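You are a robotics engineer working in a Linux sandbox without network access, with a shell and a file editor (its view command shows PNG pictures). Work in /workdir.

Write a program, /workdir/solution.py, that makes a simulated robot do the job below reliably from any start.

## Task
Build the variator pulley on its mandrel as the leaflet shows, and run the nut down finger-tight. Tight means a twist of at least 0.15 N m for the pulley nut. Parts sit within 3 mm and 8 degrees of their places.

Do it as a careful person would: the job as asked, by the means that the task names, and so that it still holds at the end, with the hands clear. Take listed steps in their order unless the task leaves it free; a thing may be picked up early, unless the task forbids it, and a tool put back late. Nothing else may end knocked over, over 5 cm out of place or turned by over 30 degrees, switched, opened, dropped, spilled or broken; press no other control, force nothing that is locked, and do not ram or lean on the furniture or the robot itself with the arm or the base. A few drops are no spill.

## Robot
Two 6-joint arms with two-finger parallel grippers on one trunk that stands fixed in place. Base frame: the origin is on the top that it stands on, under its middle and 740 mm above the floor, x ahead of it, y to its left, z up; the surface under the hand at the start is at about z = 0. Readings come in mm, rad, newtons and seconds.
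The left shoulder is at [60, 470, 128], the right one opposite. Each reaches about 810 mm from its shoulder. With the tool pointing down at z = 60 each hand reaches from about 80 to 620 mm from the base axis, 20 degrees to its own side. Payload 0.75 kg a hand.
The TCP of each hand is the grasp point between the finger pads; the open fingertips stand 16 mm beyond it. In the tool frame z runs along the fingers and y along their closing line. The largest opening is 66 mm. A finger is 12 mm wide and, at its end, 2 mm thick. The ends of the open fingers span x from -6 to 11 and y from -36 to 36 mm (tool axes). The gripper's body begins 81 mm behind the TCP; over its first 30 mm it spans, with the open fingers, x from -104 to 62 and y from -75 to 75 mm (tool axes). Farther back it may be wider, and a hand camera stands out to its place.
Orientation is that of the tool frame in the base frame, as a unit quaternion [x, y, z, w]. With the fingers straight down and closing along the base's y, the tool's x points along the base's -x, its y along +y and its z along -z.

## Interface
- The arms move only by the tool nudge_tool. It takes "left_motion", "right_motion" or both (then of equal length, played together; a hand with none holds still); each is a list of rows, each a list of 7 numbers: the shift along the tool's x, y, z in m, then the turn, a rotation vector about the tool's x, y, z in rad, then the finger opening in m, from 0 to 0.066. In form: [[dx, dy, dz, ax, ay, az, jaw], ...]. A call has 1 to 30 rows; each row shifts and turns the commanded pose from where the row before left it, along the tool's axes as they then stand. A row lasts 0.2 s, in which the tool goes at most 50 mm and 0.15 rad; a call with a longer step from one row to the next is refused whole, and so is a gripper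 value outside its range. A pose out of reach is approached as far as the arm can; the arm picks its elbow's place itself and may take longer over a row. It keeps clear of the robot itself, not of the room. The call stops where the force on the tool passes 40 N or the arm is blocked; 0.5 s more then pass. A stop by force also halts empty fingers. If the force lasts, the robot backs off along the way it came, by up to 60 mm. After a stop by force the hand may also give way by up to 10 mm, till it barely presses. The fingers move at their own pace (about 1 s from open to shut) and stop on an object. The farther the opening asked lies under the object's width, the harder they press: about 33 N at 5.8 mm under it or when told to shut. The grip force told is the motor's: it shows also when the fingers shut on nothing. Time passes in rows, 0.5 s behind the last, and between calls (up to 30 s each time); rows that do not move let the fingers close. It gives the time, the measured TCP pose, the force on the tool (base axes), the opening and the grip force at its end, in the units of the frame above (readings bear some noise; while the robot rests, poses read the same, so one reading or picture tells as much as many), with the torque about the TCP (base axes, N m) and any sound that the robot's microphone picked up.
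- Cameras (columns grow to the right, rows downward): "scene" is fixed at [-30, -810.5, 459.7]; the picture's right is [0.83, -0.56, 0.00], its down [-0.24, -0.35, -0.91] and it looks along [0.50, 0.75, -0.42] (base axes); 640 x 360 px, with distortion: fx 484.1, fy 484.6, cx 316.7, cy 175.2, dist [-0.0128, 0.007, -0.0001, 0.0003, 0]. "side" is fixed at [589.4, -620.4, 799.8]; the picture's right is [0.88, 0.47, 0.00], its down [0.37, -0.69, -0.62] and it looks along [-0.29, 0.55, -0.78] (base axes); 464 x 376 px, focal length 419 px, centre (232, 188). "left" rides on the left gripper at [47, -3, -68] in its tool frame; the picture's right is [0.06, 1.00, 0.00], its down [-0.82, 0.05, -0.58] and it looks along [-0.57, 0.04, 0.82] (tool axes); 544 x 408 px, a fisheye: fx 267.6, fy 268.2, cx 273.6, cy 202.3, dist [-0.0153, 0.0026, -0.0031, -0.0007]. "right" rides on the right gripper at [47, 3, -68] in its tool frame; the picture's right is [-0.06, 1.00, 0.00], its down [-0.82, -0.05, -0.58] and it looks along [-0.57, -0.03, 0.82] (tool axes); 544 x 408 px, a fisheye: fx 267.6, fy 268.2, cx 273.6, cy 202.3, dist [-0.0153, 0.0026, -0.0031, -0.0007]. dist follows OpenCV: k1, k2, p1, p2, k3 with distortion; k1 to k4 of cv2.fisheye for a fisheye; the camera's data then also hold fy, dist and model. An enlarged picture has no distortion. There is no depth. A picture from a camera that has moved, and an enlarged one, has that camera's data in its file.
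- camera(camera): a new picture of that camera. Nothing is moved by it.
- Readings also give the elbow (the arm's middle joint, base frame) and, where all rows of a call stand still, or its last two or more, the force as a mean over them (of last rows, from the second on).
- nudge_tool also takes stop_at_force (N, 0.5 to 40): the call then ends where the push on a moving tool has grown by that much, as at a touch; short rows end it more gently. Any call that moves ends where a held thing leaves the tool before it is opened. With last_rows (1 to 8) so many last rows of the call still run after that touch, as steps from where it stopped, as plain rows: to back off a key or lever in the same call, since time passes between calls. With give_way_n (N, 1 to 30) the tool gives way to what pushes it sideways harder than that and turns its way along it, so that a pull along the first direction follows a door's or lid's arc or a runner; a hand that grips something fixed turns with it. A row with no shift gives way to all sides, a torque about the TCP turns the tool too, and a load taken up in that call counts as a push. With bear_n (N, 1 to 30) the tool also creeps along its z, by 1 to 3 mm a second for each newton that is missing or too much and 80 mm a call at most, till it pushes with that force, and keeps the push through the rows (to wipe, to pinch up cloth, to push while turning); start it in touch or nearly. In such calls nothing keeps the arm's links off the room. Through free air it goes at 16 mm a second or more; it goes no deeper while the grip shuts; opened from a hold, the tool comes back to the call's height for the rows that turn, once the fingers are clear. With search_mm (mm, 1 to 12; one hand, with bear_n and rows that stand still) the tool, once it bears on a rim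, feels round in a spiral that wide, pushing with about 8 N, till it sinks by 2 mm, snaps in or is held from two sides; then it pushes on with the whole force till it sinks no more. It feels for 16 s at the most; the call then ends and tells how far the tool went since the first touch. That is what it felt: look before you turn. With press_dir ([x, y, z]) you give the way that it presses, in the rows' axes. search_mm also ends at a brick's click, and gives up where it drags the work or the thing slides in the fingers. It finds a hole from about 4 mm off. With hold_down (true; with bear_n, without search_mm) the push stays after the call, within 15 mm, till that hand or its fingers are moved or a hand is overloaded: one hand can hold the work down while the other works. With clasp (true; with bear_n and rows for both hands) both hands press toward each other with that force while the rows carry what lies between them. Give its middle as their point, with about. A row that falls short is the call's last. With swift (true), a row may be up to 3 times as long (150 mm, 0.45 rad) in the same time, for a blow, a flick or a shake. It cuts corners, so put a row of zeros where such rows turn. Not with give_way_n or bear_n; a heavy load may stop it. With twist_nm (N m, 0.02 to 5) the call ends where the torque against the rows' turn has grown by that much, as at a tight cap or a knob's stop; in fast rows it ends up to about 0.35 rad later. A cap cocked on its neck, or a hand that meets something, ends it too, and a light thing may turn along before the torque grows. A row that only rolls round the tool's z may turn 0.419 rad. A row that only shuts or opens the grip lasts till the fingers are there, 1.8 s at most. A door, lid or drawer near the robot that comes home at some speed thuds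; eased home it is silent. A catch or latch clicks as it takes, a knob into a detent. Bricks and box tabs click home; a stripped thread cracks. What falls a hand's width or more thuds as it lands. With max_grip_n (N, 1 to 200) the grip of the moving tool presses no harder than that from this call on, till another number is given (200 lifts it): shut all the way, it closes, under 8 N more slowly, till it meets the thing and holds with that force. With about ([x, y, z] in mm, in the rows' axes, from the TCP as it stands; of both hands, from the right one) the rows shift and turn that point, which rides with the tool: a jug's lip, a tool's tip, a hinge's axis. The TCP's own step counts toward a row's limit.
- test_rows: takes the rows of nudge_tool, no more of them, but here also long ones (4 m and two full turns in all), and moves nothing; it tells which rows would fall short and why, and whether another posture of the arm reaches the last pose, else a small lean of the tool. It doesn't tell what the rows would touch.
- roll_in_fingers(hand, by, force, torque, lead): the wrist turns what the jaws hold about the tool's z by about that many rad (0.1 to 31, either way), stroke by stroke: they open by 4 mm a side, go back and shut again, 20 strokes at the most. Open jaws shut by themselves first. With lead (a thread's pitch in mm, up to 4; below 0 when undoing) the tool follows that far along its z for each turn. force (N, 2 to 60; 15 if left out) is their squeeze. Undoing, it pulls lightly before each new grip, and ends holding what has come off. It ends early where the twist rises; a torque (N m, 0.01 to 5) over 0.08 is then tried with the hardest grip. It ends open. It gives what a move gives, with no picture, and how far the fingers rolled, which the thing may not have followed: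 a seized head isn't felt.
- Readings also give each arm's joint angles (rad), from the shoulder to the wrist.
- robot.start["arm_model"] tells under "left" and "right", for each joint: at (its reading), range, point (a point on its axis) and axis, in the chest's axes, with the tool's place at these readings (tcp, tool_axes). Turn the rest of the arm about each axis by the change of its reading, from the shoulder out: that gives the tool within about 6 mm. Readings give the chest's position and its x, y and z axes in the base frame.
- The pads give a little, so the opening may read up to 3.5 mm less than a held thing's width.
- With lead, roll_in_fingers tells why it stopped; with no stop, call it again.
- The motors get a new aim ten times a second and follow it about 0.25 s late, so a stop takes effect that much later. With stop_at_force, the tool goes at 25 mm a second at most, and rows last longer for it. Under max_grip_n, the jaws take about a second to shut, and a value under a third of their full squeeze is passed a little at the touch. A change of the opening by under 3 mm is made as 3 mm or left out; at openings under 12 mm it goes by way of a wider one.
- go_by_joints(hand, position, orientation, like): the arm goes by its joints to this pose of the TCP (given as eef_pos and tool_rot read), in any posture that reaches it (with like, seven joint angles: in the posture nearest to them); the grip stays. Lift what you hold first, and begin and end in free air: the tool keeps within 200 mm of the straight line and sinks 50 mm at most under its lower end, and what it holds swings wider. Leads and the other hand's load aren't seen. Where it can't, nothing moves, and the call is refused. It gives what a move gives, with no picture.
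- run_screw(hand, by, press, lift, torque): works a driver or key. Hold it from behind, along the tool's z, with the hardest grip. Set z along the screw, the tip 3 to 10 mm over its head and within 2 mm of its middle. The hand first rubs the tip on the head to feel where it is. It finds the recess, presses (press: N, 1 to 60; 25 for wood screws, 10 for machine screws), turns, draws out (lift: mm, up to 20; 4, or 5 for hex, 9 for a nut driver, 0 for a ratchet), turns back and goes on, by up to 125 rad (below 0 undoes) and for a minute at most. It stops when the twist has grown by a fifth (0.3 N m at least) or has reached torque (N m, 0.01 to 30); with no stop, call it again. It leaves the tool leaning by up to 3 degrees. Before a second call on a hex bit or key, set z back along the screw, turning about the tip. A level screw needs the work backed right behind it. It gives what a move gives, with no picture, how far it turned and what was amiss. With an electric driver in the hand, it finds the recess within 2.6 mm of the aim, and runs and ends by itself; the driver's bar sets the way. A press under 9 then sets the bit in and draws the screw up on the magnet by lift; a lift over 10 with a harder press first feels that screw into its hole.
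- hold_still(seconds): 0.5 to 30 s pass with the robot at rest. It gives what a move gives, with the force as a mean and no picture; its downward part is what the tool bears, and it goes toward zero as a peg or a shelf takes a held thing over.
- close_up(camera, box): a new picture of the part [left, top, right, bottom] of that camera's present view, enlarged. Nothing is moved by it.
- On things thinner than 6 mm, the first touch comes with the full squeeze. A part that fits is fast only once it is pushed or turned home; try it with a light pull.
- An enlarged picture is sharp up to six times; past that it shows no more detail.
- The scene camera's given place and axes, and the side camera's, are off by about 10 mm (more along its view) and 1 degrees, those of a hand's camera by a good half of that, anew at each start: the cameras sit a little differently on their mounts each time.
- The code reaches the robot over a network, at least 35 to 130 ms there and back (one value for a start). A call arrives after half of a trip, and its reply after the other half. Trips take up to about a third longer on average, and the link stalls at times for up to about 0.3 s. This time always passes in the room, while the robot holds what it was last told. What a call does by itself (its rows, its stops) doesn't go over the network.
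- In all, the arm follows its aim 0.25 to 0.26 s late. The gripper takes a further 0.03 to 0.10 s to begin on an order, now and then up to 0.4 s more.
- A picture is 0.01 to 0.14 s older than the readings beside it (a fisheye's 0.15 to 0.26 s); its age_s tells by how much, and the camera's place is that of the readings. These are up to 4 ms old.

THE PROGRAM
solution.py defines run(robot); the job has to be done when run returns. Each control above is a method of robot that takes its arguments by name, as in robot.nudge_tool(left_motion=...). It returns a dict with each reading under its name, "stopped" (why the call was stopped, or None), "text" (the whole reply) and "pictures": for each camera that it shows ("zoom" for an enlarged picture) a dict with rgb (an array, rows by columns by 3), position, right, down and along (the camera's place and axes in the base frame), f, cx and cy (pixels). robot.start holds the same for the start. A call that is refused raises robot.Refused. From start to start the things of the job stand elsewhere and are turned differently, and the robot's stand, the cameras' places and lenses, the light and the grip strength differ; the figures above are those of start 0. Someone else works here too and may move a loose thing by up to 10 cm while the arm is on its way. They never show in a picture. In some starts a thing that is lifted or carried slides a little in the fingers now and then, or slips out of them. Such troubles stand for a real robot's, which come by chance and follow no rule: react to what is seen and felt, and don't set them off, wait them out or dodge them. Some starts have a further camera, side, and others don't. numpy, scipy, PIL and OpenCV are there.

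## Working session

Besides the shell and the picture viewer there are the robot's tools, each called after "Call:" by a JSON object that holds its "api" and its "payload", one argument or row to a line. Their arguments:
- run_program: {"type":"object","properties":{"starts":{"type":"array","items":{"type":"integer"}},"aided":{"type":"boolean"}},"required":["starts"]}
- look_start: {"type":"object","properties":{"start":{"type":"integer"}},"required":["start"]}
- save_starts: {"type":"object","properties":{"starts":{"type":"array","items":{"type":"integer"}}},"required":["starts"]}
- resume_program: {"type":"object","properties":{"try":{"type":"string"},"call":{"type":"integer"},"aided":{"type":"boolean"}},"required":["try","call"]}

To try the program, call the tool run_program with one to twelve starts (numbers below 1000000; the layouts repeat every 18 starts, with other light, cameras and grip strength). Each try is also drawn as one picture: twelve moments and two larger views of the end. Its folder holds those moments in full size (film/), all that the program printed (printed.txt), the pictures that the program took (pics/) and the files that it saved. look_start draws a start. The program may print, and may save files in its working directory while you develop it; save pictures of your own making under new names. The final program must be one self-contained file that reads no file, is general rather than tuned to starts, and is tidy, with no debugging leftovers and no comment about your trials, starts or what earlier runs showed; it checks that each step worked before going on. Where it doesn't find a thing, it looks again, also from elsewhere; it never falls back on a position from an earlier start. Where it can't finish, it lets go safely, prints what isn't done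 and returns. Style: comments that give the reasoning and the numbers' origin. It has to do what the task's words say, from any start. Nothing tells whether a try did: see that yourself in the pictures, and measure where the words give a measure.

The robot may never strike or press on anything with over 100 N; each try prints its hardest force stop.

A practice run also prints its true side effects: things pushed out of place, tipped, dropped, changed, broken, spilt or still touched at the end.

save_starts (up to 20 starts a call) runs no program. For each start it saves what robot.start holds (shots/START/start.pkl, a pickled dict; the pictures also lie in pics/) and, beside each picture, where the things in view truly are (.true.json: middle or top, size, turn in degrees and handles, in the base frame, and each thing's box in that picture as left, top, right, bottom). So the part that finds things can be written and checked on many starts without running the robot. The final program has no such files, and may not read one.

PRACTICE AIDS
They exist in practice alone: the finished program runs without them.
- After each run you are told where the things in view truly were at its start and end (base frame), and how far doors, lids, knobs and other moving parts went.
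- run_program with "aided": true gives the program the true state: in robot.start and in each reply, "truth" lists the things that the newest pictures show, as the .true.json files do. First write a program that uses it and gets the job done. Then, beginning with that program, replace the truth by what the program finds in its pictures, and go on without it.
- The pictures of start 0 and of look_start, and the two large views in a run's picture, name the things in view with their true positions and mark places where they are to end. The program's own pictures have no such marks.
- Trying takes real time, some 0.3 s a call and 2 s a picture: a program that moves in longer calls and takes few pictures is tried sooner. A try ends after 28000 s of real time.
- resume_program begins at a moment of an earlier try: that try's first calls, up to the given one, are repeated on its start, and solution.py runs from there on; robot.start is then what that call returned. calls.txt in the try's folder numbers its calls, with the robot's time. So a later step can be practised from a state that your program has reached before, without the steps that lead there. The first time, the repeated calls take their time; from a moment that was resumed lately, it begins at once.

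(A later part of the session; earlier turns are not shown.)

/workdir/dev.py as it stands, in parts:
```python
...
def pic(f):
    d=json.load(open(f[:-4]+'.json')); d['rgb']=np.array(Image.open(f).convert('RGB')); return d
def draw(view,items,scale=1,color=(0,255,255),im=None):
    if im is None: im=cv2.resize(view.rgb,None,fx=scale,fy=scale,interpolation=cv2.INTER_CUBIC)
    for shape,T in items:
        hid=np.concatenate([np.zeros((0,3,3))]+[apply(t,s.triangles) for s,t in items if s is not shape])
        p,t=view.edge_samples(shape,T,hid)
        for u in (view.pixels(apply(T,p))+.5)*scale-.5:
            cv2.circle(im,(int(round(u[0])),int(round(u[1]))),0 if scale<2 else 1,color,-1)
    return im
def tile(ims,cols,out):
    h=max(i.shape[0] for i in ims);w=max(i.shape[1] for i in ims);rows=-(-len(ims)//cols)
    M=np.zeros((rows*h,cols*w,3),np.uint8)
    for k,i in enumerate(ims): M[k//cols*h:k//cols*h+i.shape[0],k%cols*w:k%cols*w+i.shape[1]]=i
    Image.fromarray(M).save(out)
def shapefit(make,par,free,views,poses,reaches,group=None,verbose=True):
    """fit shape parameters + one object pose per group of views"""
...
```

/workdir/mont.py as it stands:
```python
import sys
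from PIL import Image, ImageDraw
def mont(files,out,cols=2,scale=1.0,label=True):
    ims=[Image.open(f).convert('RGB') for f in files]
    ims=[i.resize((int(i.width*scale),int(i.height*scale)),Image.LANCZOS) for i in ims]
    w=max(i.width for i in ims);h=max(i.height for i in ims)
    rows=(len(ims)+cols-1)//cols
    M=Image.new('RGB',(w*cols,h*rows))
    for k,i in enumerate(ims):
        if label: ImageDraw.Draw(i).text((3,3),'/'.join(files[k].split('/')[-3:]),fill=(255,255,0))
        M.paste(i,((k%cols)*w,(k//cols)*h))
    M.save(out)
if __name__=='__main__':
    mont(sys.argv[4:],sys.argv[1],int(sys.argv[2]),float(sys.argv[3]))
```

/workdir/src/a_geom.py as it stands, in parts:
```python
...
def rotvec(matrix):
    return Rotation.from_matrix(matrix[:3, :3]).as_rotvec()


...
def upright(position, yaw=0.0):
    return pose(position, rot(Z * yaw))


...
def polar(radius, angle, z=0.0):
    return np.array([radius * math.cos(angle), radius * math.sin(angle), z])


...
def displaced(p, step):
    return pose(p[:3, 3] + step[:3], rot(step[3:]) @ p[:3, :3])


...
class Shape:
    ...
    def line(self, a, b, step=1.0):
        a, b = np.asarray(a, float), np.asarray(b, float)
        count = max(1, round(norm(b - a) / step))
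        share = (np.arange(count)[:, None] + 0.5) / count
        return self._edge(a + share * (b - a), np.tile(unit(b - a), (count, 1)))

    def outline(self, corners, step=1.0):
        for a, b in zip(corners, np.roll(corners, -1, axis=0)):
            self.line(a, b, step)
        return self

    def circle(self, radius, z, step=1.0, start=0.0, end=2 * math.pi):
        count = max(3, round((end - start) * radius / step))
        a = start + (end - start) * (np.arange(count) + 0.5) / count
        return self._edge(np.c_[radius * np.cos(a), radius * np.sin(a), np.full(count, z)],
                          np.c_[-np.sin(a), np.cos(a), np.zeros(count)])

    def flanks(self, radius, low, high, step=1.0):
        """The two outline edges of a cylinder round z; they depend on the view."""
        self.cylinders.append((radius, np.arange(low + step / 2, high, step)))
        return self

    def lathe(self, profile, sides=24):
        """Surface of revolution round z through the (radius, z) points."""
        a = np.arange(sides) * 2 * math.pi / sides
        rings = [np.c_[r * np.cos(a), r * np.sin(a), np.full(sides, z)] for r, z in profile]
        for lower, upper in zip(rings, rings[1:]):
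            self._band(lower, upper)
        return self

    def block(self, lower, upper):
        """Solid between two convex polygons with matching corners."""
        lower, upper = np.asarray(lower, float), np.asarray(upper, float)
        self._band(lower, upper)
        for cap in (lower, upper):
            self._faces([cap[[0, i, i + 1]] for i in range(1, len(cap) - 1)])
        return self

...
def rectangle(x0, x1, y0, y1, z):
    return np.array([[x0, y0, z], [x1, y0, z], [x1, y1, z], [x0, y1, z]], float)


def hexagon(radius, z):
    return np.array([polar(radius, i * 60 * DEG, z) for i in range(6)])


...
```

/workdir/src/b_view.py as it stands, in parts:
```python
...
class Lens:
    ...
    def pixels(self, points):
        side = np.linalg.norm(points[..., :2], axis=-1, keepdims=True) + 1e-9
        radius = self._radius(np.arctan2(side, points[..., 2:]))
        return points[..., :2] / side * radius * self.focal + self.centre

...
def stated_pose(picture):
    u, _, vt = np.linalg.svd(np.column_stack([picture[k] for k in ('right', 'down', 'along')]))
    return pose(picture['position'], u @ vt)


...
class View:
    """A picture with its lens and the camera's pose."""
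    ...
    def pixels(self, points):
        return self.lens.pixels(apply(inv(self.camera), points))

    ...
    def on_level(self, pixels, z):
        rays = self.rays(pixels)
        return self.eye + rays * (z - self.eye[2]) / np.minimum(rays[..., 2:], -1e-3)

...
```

View /workdir/v/a.png

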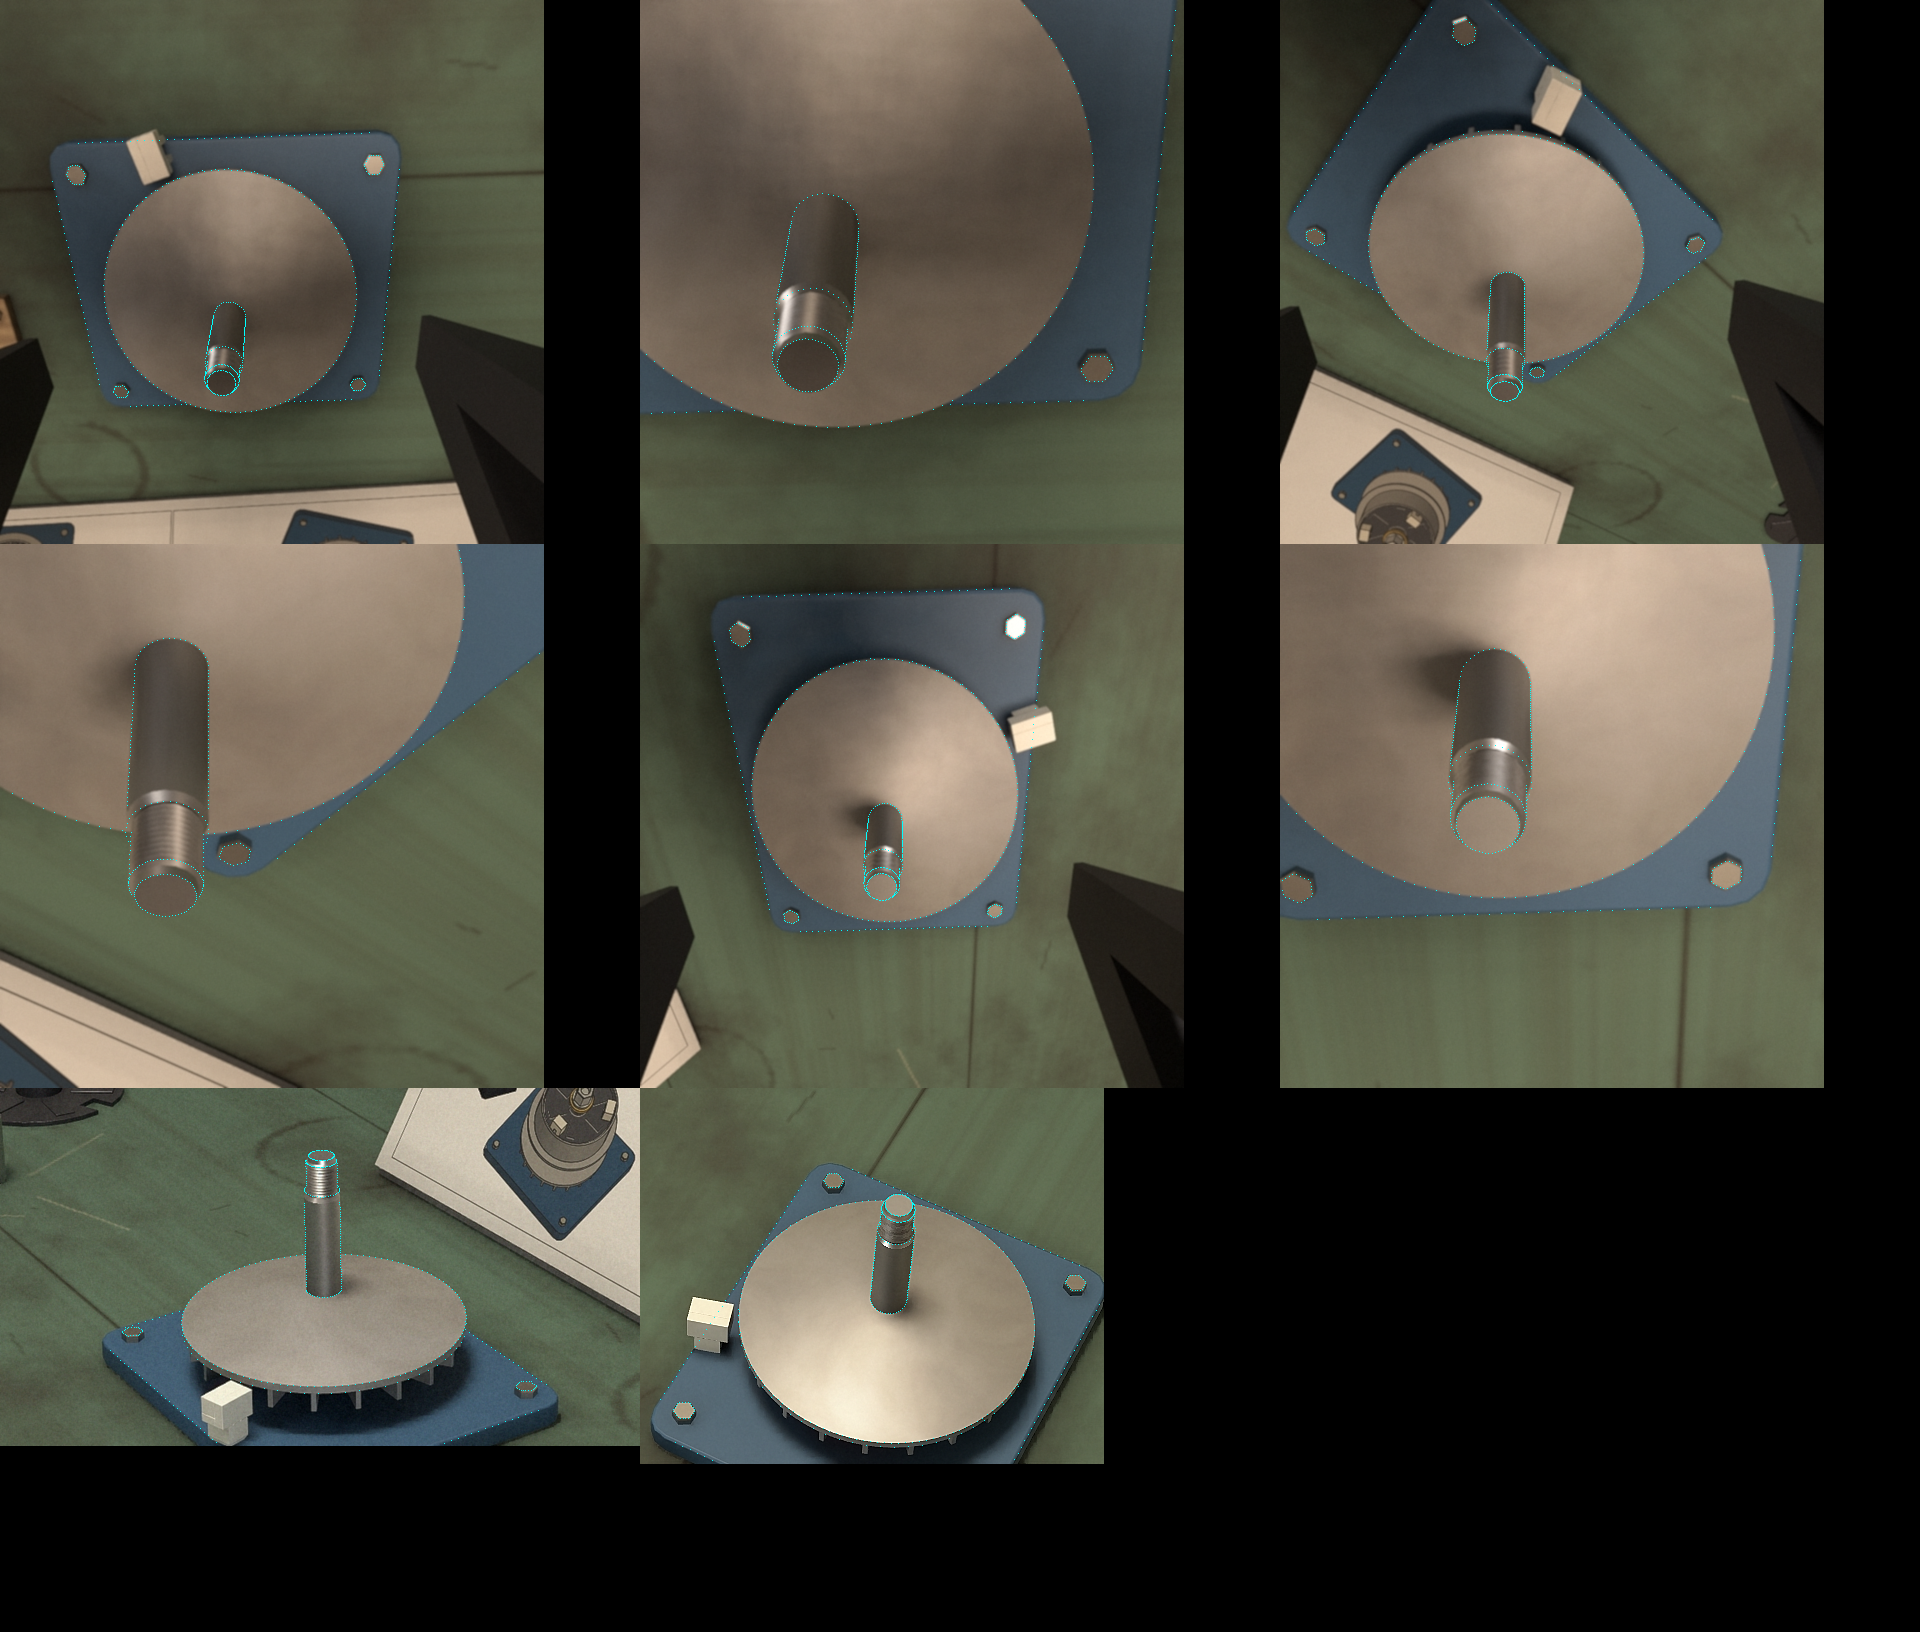

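```bash
cd /workdir; P=runs/005_start0/pics; python3 mont.py v/a.png 2 1.5 $P/{069,080,072,086}_zoom.png
```

```text
(no output)
```

View /workdir/v/a.png

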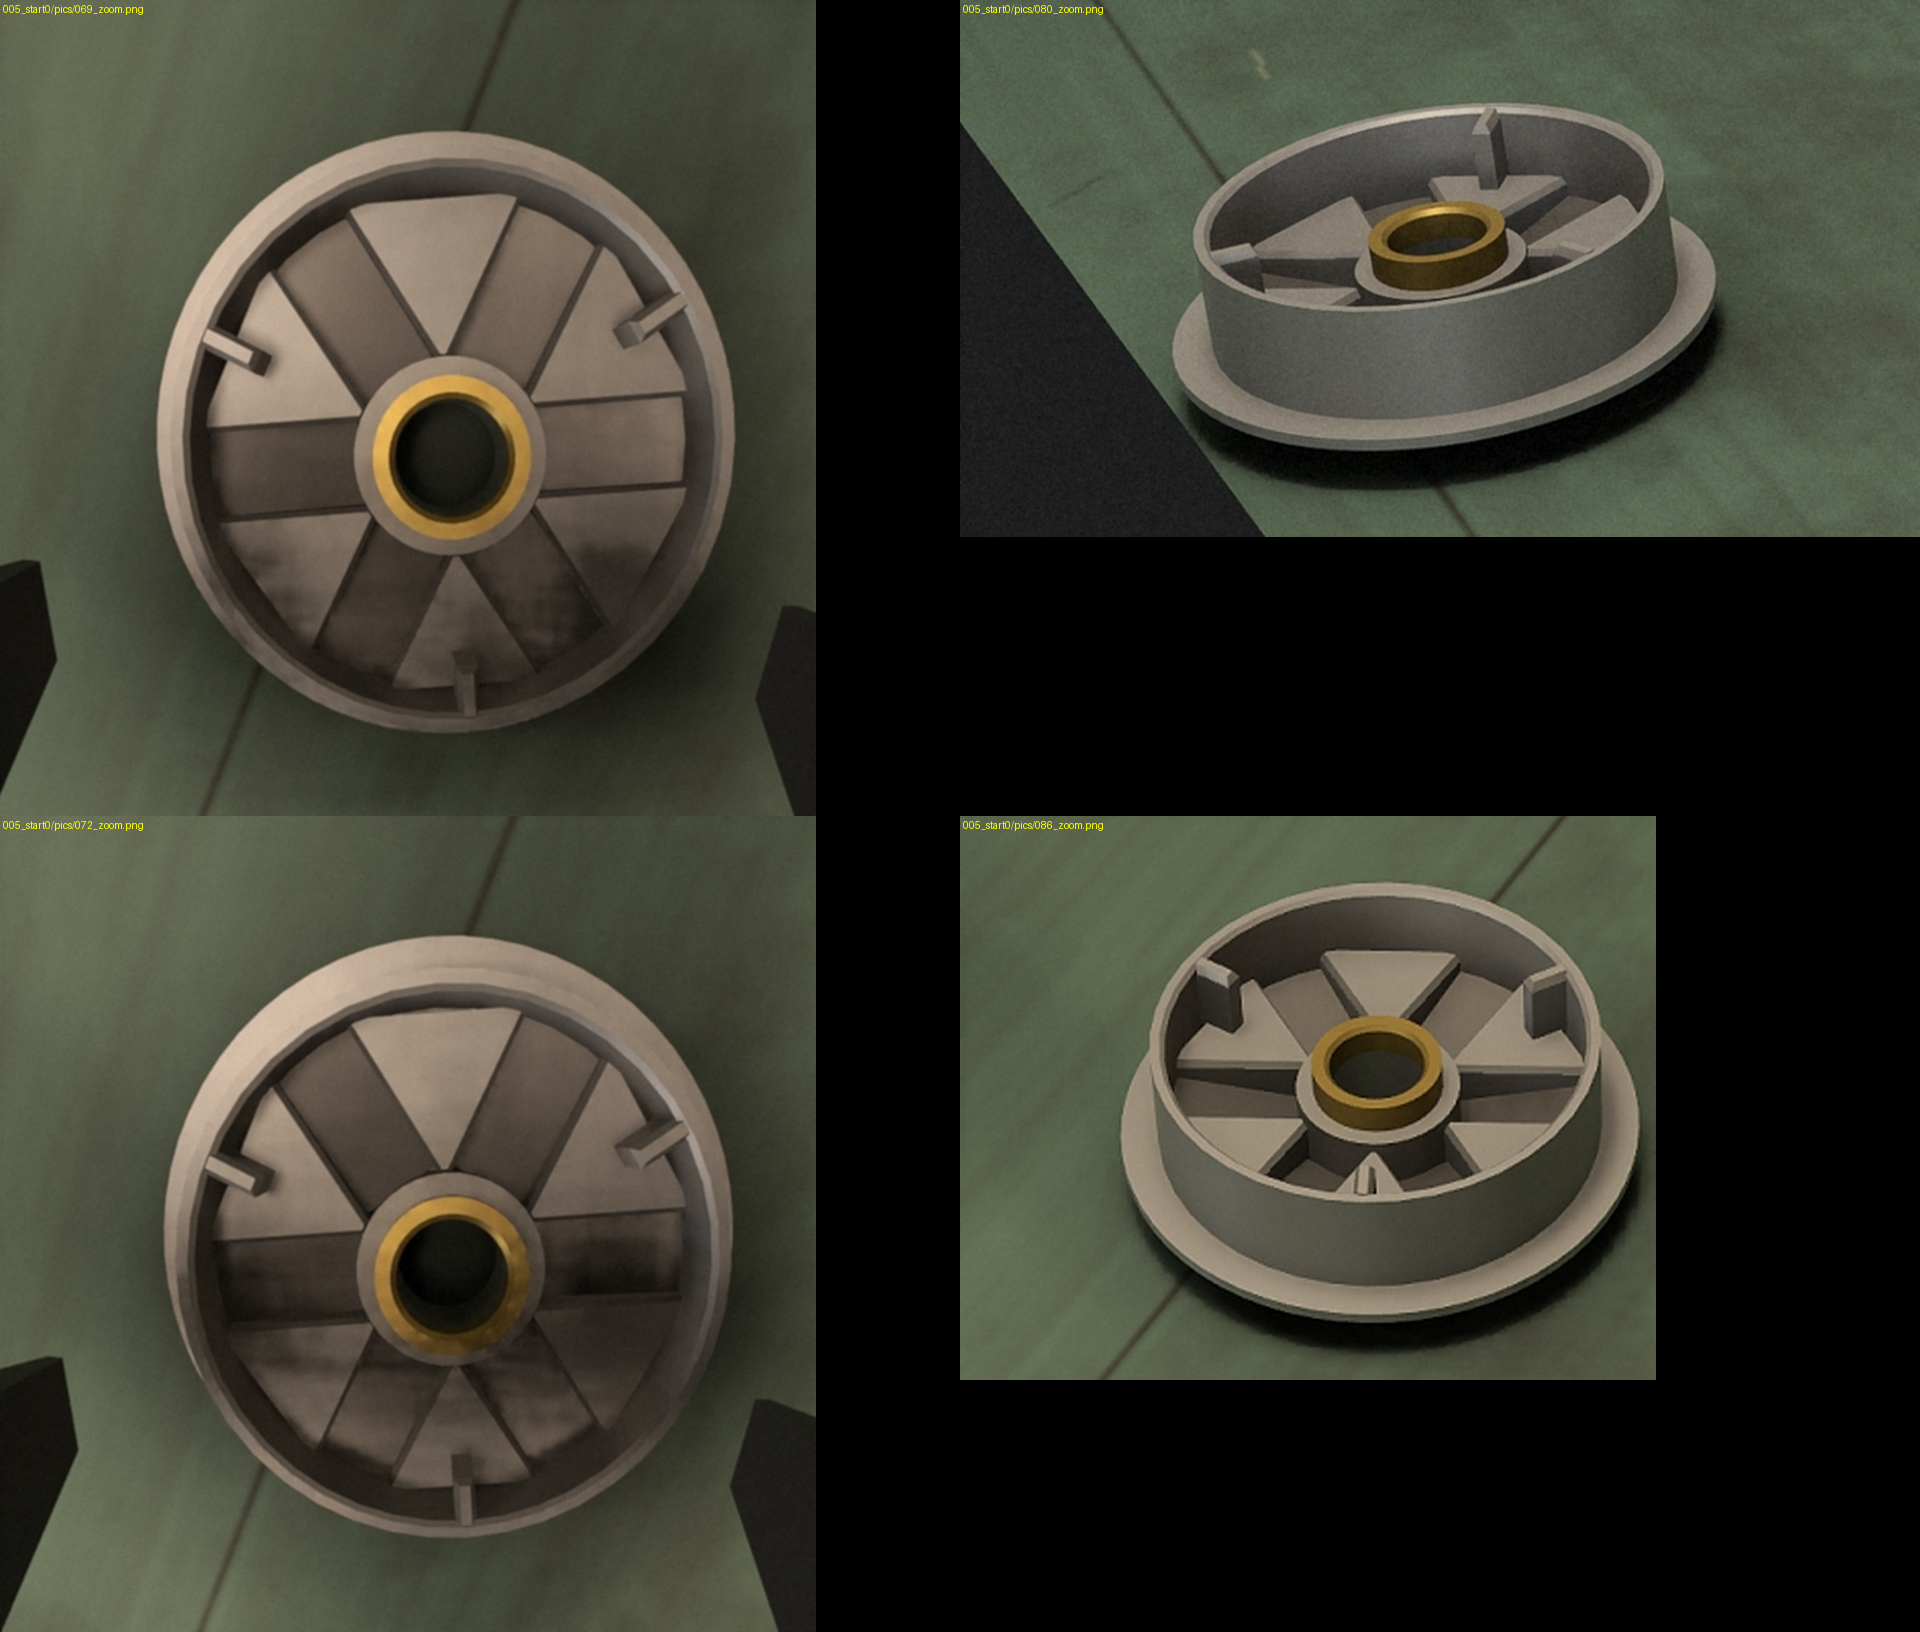

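```bash
cd /workdir; cat > m2.py <<'E'
from dev import *
P='runs/005_start0/pics/'
def views(ks): return [View(pic(P+k+'_zoom.png'),stated_pose(pic(P+k+'_zoom.png'))) for k in ks]
def initat(v,px,z,yaw,zc=0):
    p=v.on_level(np.array(px,float),z); return upright((p[0],p[1],zc),yaw*DEG)
def face(R=54,zf=13,zf0=10.5,ro=47,ri=44.5,zw=38,rb=13.5,rbi=11.3,rbb=10.3,zb=33,rh=17,zh=26,zg=24,cw=8.5,ct=9,rg=40,zc0=12,zc1=20,r0=36,rt=1.75,rtt=.9,zrib=38,zrs=36,zfo=14,r1=37.5):
    s=Shape()
    s.lathe([(rbb,0),(14,0),(R,zf0),(R,zf),(ro,zfo),(ro,zw),(ri,zw),(ri,zc1),(rh,zc0),(rh,zh),(rb,zh),(rb,zb),(rbi,zb),(rbb,zb-1),(rbb,0)],48)
    s.circle(R,zf,2).circle(R,zf0,4).circle(ro,zw,2).circle(ri,zw,2).circle(ro,zfo,4).flanks(ro,16,36,2).circle(rb,zb).circle(rbi,zb).circle(rbb,zb-1).circle(rh,zh).circle(rb,zh).circle(rh,zc0).circle(ri,zc1,2)
    def tri(c,z):
        return np.array([(2*c,0,z),(rg,-(rg-2*c)*np.tan(30*DEG),z),(rg,(rg-2*c)*np.tan(30*DEG),z)])
    w=Shape().block(tri(cw,5+zc0*0+5),tri(cw,zg-1)).block(tri(cw,zg-1),tri(ct,zg)).outline(tri(ct,zg),1.013)
    for sg in(1,-1):
        t=tri(cw,0); w.line(t[0]+Z*zc0,t[1 if sg>0 else 2]+Z*(zc0+(zc1-zc0)*.9),1.013)
    rib=Shape().block(rectangle(r0,ri,-rt,rt,zg),rectangle(r0,ri,-rt,rt,zrs)).block(rectangle(r0,ri,-rt,rt,zrs),rectangle(r1,ri,-rtt,rtt,zrib)).outline(rectangle(r1,ri,-rtt,rtt,zrib),.51).outline(rectangle(r0,ri,-rt,rt,zrs),.51)
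    for sg in(1,-1): rib.line((r0,sg*rt,zg),(r0,sg*rt,zrs),.51)
    for i in range(6): s.add(w,upright((0,0,0),i*60*DEG))
    for i in range(3): s.add(rib,upright((0,0,0),i*120*DEG))
    return s
import inspect
def defaults(f): return {k:v.default for k,v in inspect.signature(f).parameters.items()}
if __name__=='__main__':
    V=views(['069','070','072','073','080','086']); grp=[0,0,1,1,2,3]
    poses=[initat(V[0],(452/1.5,456/1.5),33,27),initat(V[2],(452/1.5,(1275-816)/1.5),33,27),initat(V[4],((1437-960)/1.5,231/1.5),33,27),initat(V[5],((1377-960)/1.5,(1061-816)/1.5),33,27)]
    poses[2]=displaced(poses[2],np.zeros(6))
    par=defaults(face)
    par,poses=shapefit(face,par,[],V,poses,[24,16,12],grp)
    par,poses=shapefit(face,par,['zf','ro','ri','zb','zh','zg','rb','rh'],V,poses,[12,8,6,4],grp)
    par,poses=shapefit(face,par,[k for k in par if k not in('R','zw')],V,poses,[6,6,4,4,3,3,2,2],grp)
    for T in poses: print(T[:3,3],rotvec(T)/DEG)
    tile([draw(V[i],[(face(**par),poses[grp[i]])],1.5) for i in (0,4,2,5)],2,'v/a.png')
E
time python3 m2.py
```

```text
match 0.67 rms 2.98 {}
match 0.49 rms 1.03 {'zf': (13.63, 0.04), 'ro': (46.41, 0.02), 'ri': (43.27, 0.01), 'zb': (31.57, 0.03), 'zh': (24.94, 0.04), 'zg': (24.57, 0.04), 'rb': (13.53, 0.01), 'rh': (17.03, 0.01)}
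match 0.46 rms 0.6 {'zf': (13.59, 0.03), 'zf0': (11.07, 0.05), 'ro': (46.23, 0.01), 'ri': (43.02, 0.01), 'rb': (13.47, 0.01), 'rbi': (10.79, 0.01), 'rbb': (9.8, 0.01), 'zb': (31.49, 0.02), 'rh': (16.95, 0.01), 'zh': (24.76, 0.03), 'zg': (23.39, 0.03), 'cw': (7.8, 0.01), 'ct': (9.06, 0.01), 'rg': (40.71, 0.02), 'zc0': (13.15, 0.08), 'zc1': (19.02, 0.05), 'r0': (35.91, 0.03), 'rt': (1.64, 0.01), 'rtt': (0.32, 0.03), 'zrib': (37.38, 0.06), 'zrs': (37.27, 0.04), 'zfo': (13.66, 0.05), 'r1': (38.76, 0.09)}
[165.34  40.04  12.49] [ 1.18 -0.66 27.34]
[164.97  41.15  11.55] [ 1.34 -0.54 30.15]
[155.51  18.35   4.24] [ 0.03  0.27 28.33]
[183.52  23.57  20.21] [ 0.05  0.01 16.44]
real	0m19.116s
user	0m24.486s
sys	0m4.188s
```

View /workdir/v/a.png

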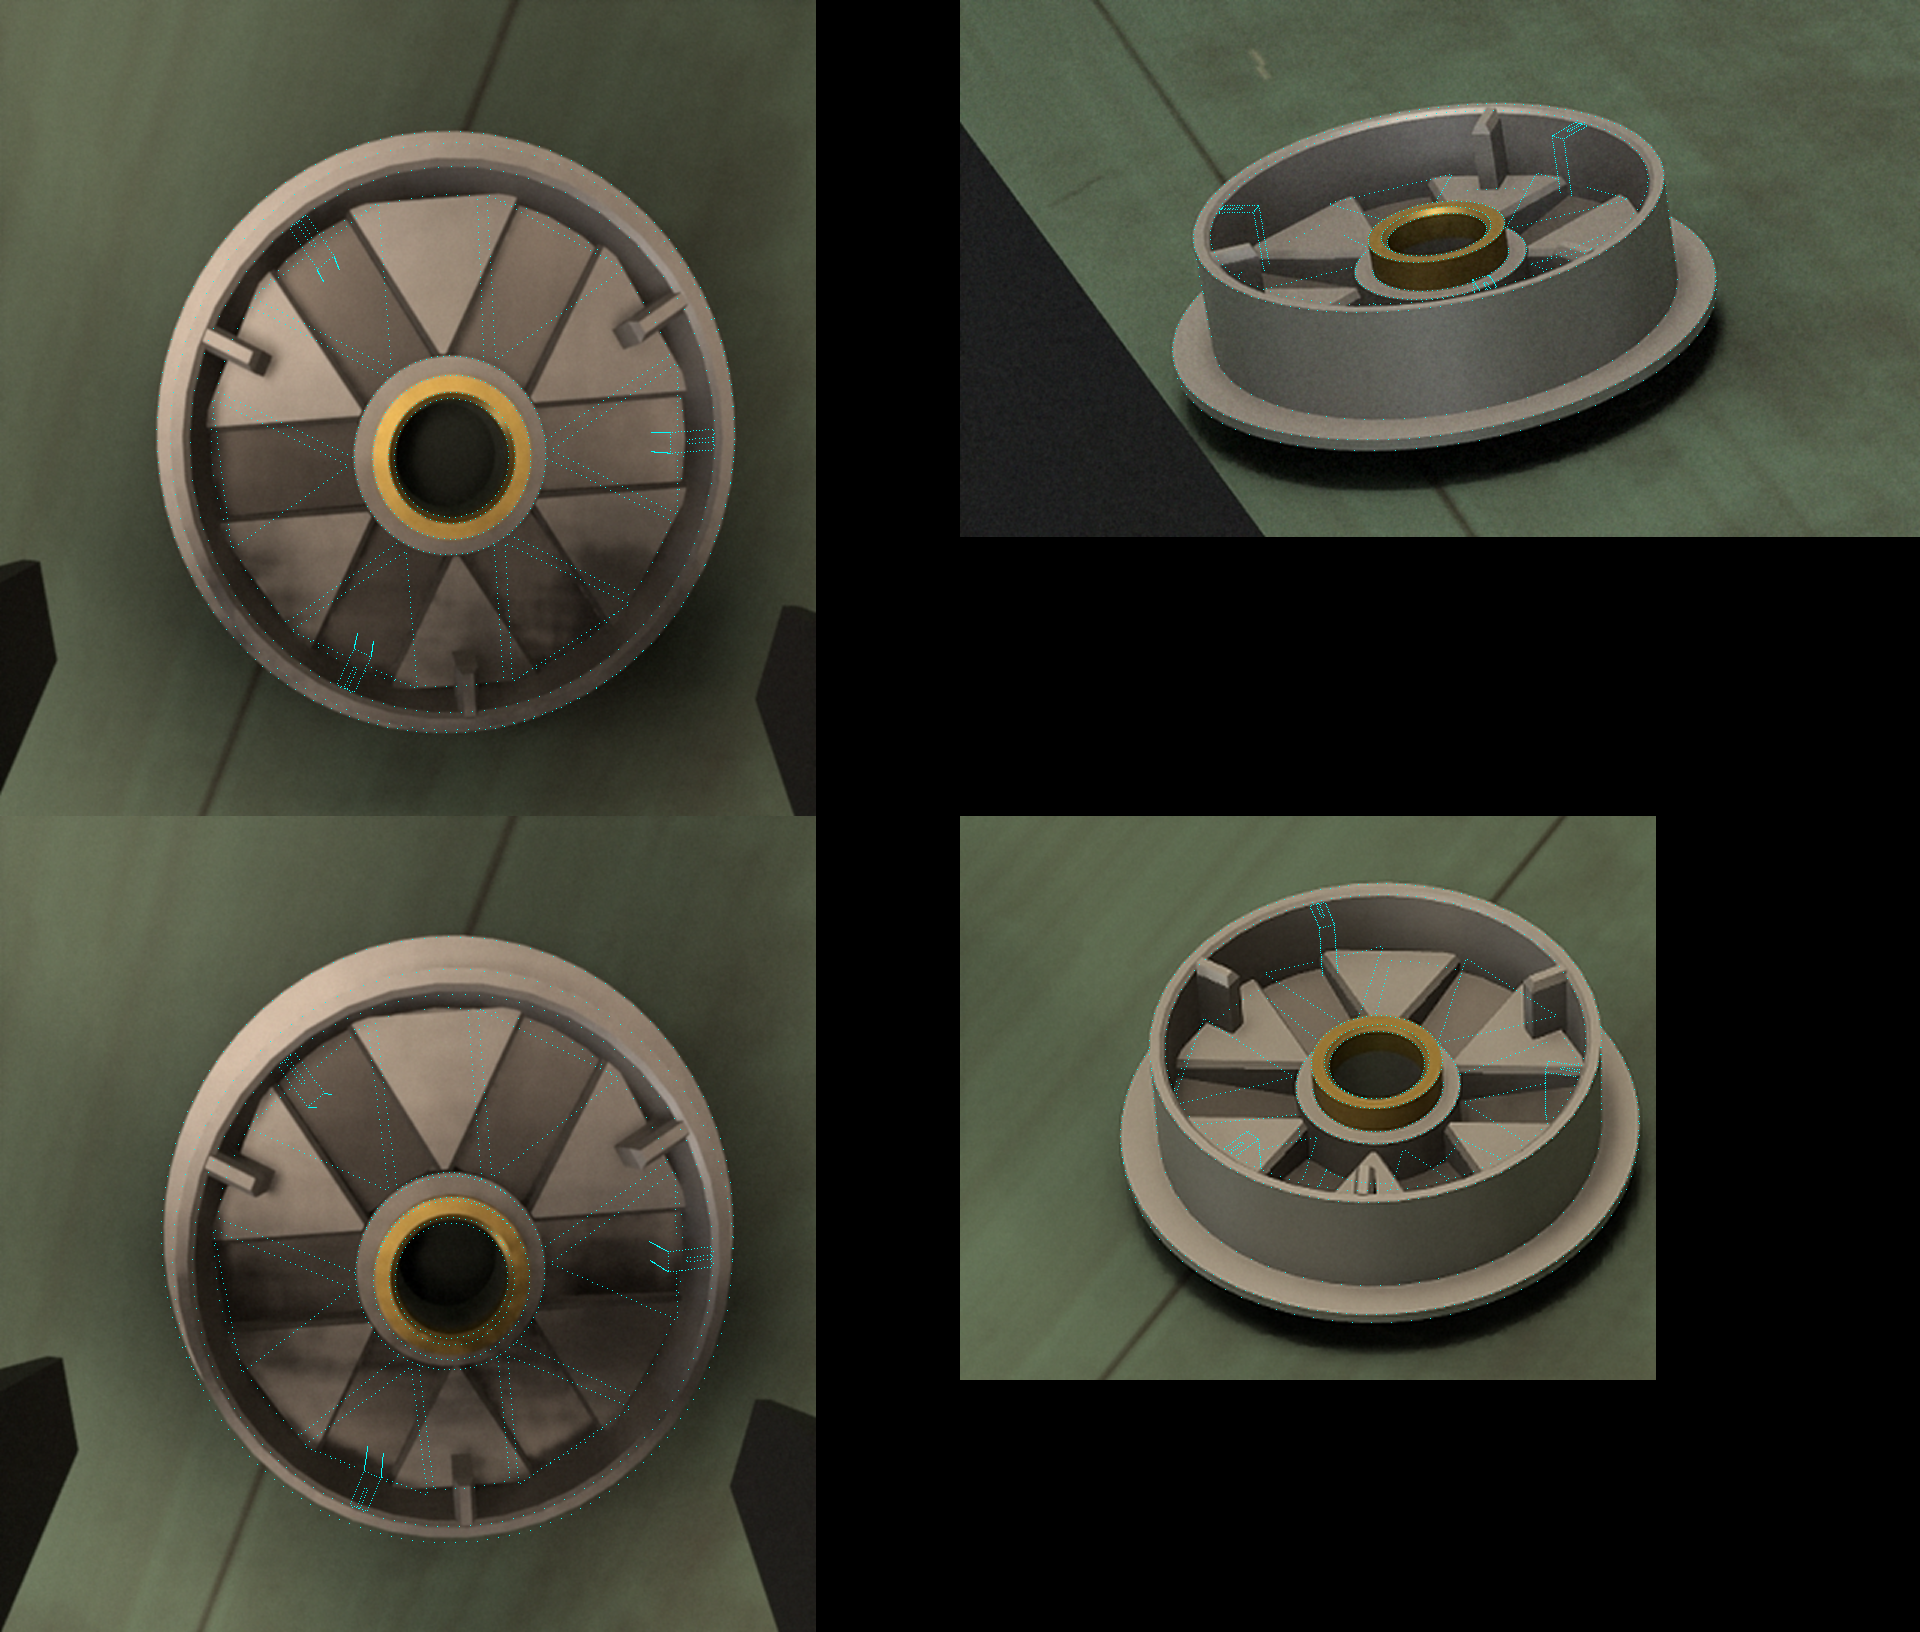

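```bash
cd /workdir; sed -i 's/,33,27)/,33,57)/g; s/R=54,zf=13,zf0=10.5,ro=47,ri=44.5,zw=38,rb=13.5,rbi=11.3,rbb=10.3,zb=33,rh=17,zh=26,zg=24/R=54,zf=13.6,zf0=11,ro=46.3,ri=44,zw=38,rb=13.5,rbi=11.3,rbb=10.3,zb=31.5,rh=17,zh=25,zg=24/' m2.py; sed -i "s/,1.5) for i in (0,4,2,5)\],2/,1.2)[50:-30] for i in (0,4,5)],3/" m2.py; python3 m2.py
cat > m3.py <<'E'
from m2 import *
def plate(R=43.5,t=3,nw=6,nr=31,rh=12,zh=10.5,rb=7.3,p0=17,p1=38,pw=6,zp=3.8):
    s=Shape(); a=np.arcsin(nw/R)
    sec=Shape()
    arc=np.linspace(a,120*DEG-a,12)
    poly=np.array([polar(R,b) for b in arc]+[polar(nw/np.sin(60*DEG),60*DEG)])
    sec.block(poly,poly+Z*t).box((9,-nw,0),(nr,nw,t))
    for z in (0,t):
        sec.circle(R,z,1.03,a,120*DEG-a); x=np.sqrt(R*R-nw*nw)
        sec.line((x,nw,z),(nr,nw,z),.53).line((x,-nw,z),(nr,-nw,z),.53).line((nr,nw,z),(nr,-nw,z),.53)
    for i in range(3): s.add(sec,upright((0,0,0),i*120*DEG))
    for i in range(6): s.add(Shape().outline(rectangle(p0,p1,-pw,pw,zp),1.53),upright((0,0,0),(30+i*60)*DEG))
    s.lathe([(rh,0),(rh,zh),(rb,zh),(rb,0)]).circle(rh,zh,.51).circle(rb,zh,.51).circle(rh,t,.51).circle(rb,0,.51)
    return s
def bush(R=10,h=33.3,rt=9.1,rb=7.2,c=.9):
    return Shape().lathe([(rb,0),(R,0),(R,h-c),(rt,h),(rb,h),(rb,0)]).circle(R,h-c,.51).circle(rt,h,.51).circle(rb,h,.51).circle(R,c,.51).flanks(R,1,32,.5)
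def nut(R=12.5,zf=2,rc=11,h=14,rb=6.4,c=.5):
    s=Shape().lathe([(rb,0),(R,0),(R,zf),(rb,zf)]).lathe([(rb,0),(rb,h)]).block(hexagon(rc,zf),hexagon(rc,h-.01)).circle(R,zf,.51).circle(R,0,.51).circle(rb,h,.51).outline(hexagon(rc-c,h),.51).outline(hexagon(rc,h-c),.51).outline(hexagon(rc,zf),.51)
    for p in hexagon(rc,0): s.line(p+Z*zf,p+Z*(h-c),.51)
    return s
def washer(R=15,h=3,rb=6.6,rbb=6.1):
    return Shape().lathe([(rbb,0),(R,0),(R,h),(rb,h),(rbb,h-.5),(rbb,0)]).circle(R,h,.51).circle(R,0,.51).circle(rb,h,.51)
def roller(R=9,h=7,c=.8,rc=6.5,rk=3):
    s=Shape().lathe([(0,-h),(R-c,-h),(R,c-h),(R,h-c),(R-c,h),(0,h)]).flanks(R,-6,6,.5)
    for g in(1,-1): s.circle(R-c,g*h,.51).circle(R,g*(h-c),.51).circle(rc,g*(h+.1),.51).circle(rk,g*(h+.1),.51)
    return s
def guide(hx=5.5,hy=8,zh=10,H=20,ly=5,sy=2.2,sx=-1.5,zs=15,c=1,cz=1.5,lx0=-5.5,lx1=5.5):
    s=Shape().box((-hx,-hy,zs),(hx,hy,H)).box((-hx,-hy,zh),(sx,hy,zs)).box((lx0,-ly,0),(sx,ly,zh))
    s.outline(rectangle(-hx,hx,-hy,hy,H),.37)
    L=lambda a,b:s.line(a,b,.37)
    L((sx,-hy,H),(sx,hy,H)); L((hx,-sy,zs),(hx,sy,zs)); L((lx0,-ly+c,0),(lx0,ly-c,0))
    for g in(1,-1):
        s.box((sx,g*sy,zh),(hx,g*hy,zs)).box((sx,g*sy,cz),(lx1,g*ly,zh))
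        for x,lx in((-hx,lx0),(hx,lx1)): L((x,g*hy,zh),(x,g*hy,H)); L((x,g*hy,zh),(x,g*ly,zh)); L((lx,g*ly,zh),(lx,g*ly,cz)); L((lx,g*ly,cz),(lx,g*(ly-c),0))
        L((-hx,g*hy,zh),(hx,g*hy,zh)); L((lx0,g*ly,cz),(lx1,g*ly,cz)); L((hx,g*sy,cz),(hx,g*sy,zs)); L((sx,g*hy,zs),(hx,g*hy,zs))
    return s
out=[]
def go(f,ks,inits,fixed,grp=None,first=[40,24,16,12,8]):
    V=views(ks); poses=[i(v) if callable(i) else initat(v,*i) for v,i in zip(V,inits)]; par=defaults(f)
    par,poses=shapefit(f,par,[],V,poses,first,verbose=False)
    par,poses=shapefit(f,par,[k for k in par if k not in fixed],V,poses,[12,8,8,6,6,4,4,3,3])
    print([(rotvec(T)/DEG).round(0) for T in poses])
    for v,T in zip(V,poses):
        im=draw(v,[(f(**par),T)]); c=v.pixels(T[:3,3]+Z*8).astype(int); r=200
        im=cv2.copyMakeBorder(im,r,r,r,r,0); out.append(cv2.resize(im[c[1]:c[1]+2*r,c[0]:c[0]+2*r],(320,320),interpolation=cv2.INTER_AREA))
if __name__=='__main__':
    q=1/.8;w=1/.9
    go(plate,['059','062','081','087'],[((225*q,259*q),10.5,54),((226*q,256*q),10.5,54),((275*w,165*w),10.5,54),((255*w,164*w),10.5,54)],['R'])
    go(bush,['064','066'],[((254*q,265*q),33,0),((254*q,314*q),33,0)],['R'])
    go(nut,['052','054'],[((135*q,231*q),14,-30),((144*q,241*q),14,-30)],['R'])
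    go(washer,['039','042','044','084','090'],[((168*q,228*q),19,0,16),((175*q,228*q),19,0,16),((193*q,194*q),19,0,16),((249*w,159*w),19,0,16),((266*w,153*w),19,0,16)],['R'])
    tile(out,5,'v/b.png')
E
python3 m3.py
```

```text
match 0.83 rms 2.85 {}
match 0.64 rms 1.1 {'zf': (12.86, 0.04), 'ro': (46.81, 0.02), 'ri': (45.48, 0.02), 'zb': (31.45, 0.03), 'zh': (25.24, 0.04), 'zg': (22.49, 0.03), 'rb': (14.22, 0.01), 'rh': (17.85, 0.01)}
match 0.64 rms 0.59 {'zf': (13.28, 0.03), 'zf0': (10.75, 0.05), 'ro': (46.1, 0.02), 'ri': (44.64, 0.02), 'rb': (13.97, 0.01), 'rbi': (11.19, 0.01), 'rbb': (10.15, 0.01), 'zb': (31.32, 0.02), 'rh': (17.54, 0.01), 'zh': (25.02, 0.03), 'zg': (22.64, 0.03), 'cw': (7.62, 0.01), 'ct': (8.61, 0.0), 'rg': (38.63, 0.03), 'zc0': (11.91, 0.07), 'zc1': (18.45, 0.04), 'r0': (36.43, 0.02), 'rt': (2.01, 0.01), 'rtt': (1.07, 0.01), 'zrib': (38.01, 0.03), 'zrs': (36.12, 0.04), 'zfo': (13.23, 0.05), 'r1': (36.21, 0.03)}
[165.64  40.14   5.76] [ 1.05 -0.79 57.29]
[165.46  40.4    5.36] [ 1.22 -0.54 57.23]
[155.66  19.31   3.87] [ 0.07  0.43 57.75]
[182.84  24.68  19.11] [ 0.05 -0.04 56.64]
match 0.78 rms 0.57 {'t': (0.05, 0.01), 'nw': (5.61, 0.01), 'nr': (31.16, 0.01), 'rh': (11.96, 0.01), 'zh': (7.98, 0.02), 'rb': (7.11, 0.01), 'p0': (17.41, 0.02), 'p1': (38.5, 0.02), 'pw': (5.09, 0.01), 'zp': (1.24, 0.02)}
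[array([ 2., -0., 54.]), array([ 1.,  0., 54.]), array([ 0.,  0., 55.]), array([ 0., -0., 54.])]
match 0.82 rms 0.32 {'h': (32.74, 0.1), 'rt': (9.21, 0.01), 'rb': (7.04, 0.01), 'c': (0.91, 0.02)}
[array([1., 0., 0.]), array([1., 1., 0.])]
match 0.8 rms 0.35 {'zf': (2.1, 0.03), 'rc': (10.93, 0.01), 'h': (14.01, 0.05), 'rb': (6.14, 0.01), 'c': (0.57, 0.01)}
[array([ -1.,  -1., -31.]), array([ -1.,  -1., -31.])]
match 0.77 rms 0.44 {'h': (3.05, 0.02), 'rb': (6.13, 0.01), 'rbb': (6.1, 4.47)}
[array([-1.,  0., -0.]), array([-0.,  0.,  0.]), array([-2.,  0.,  0.]), array([-0.,  0.,  0.]), array([ 0.,  0., -0.])]
```

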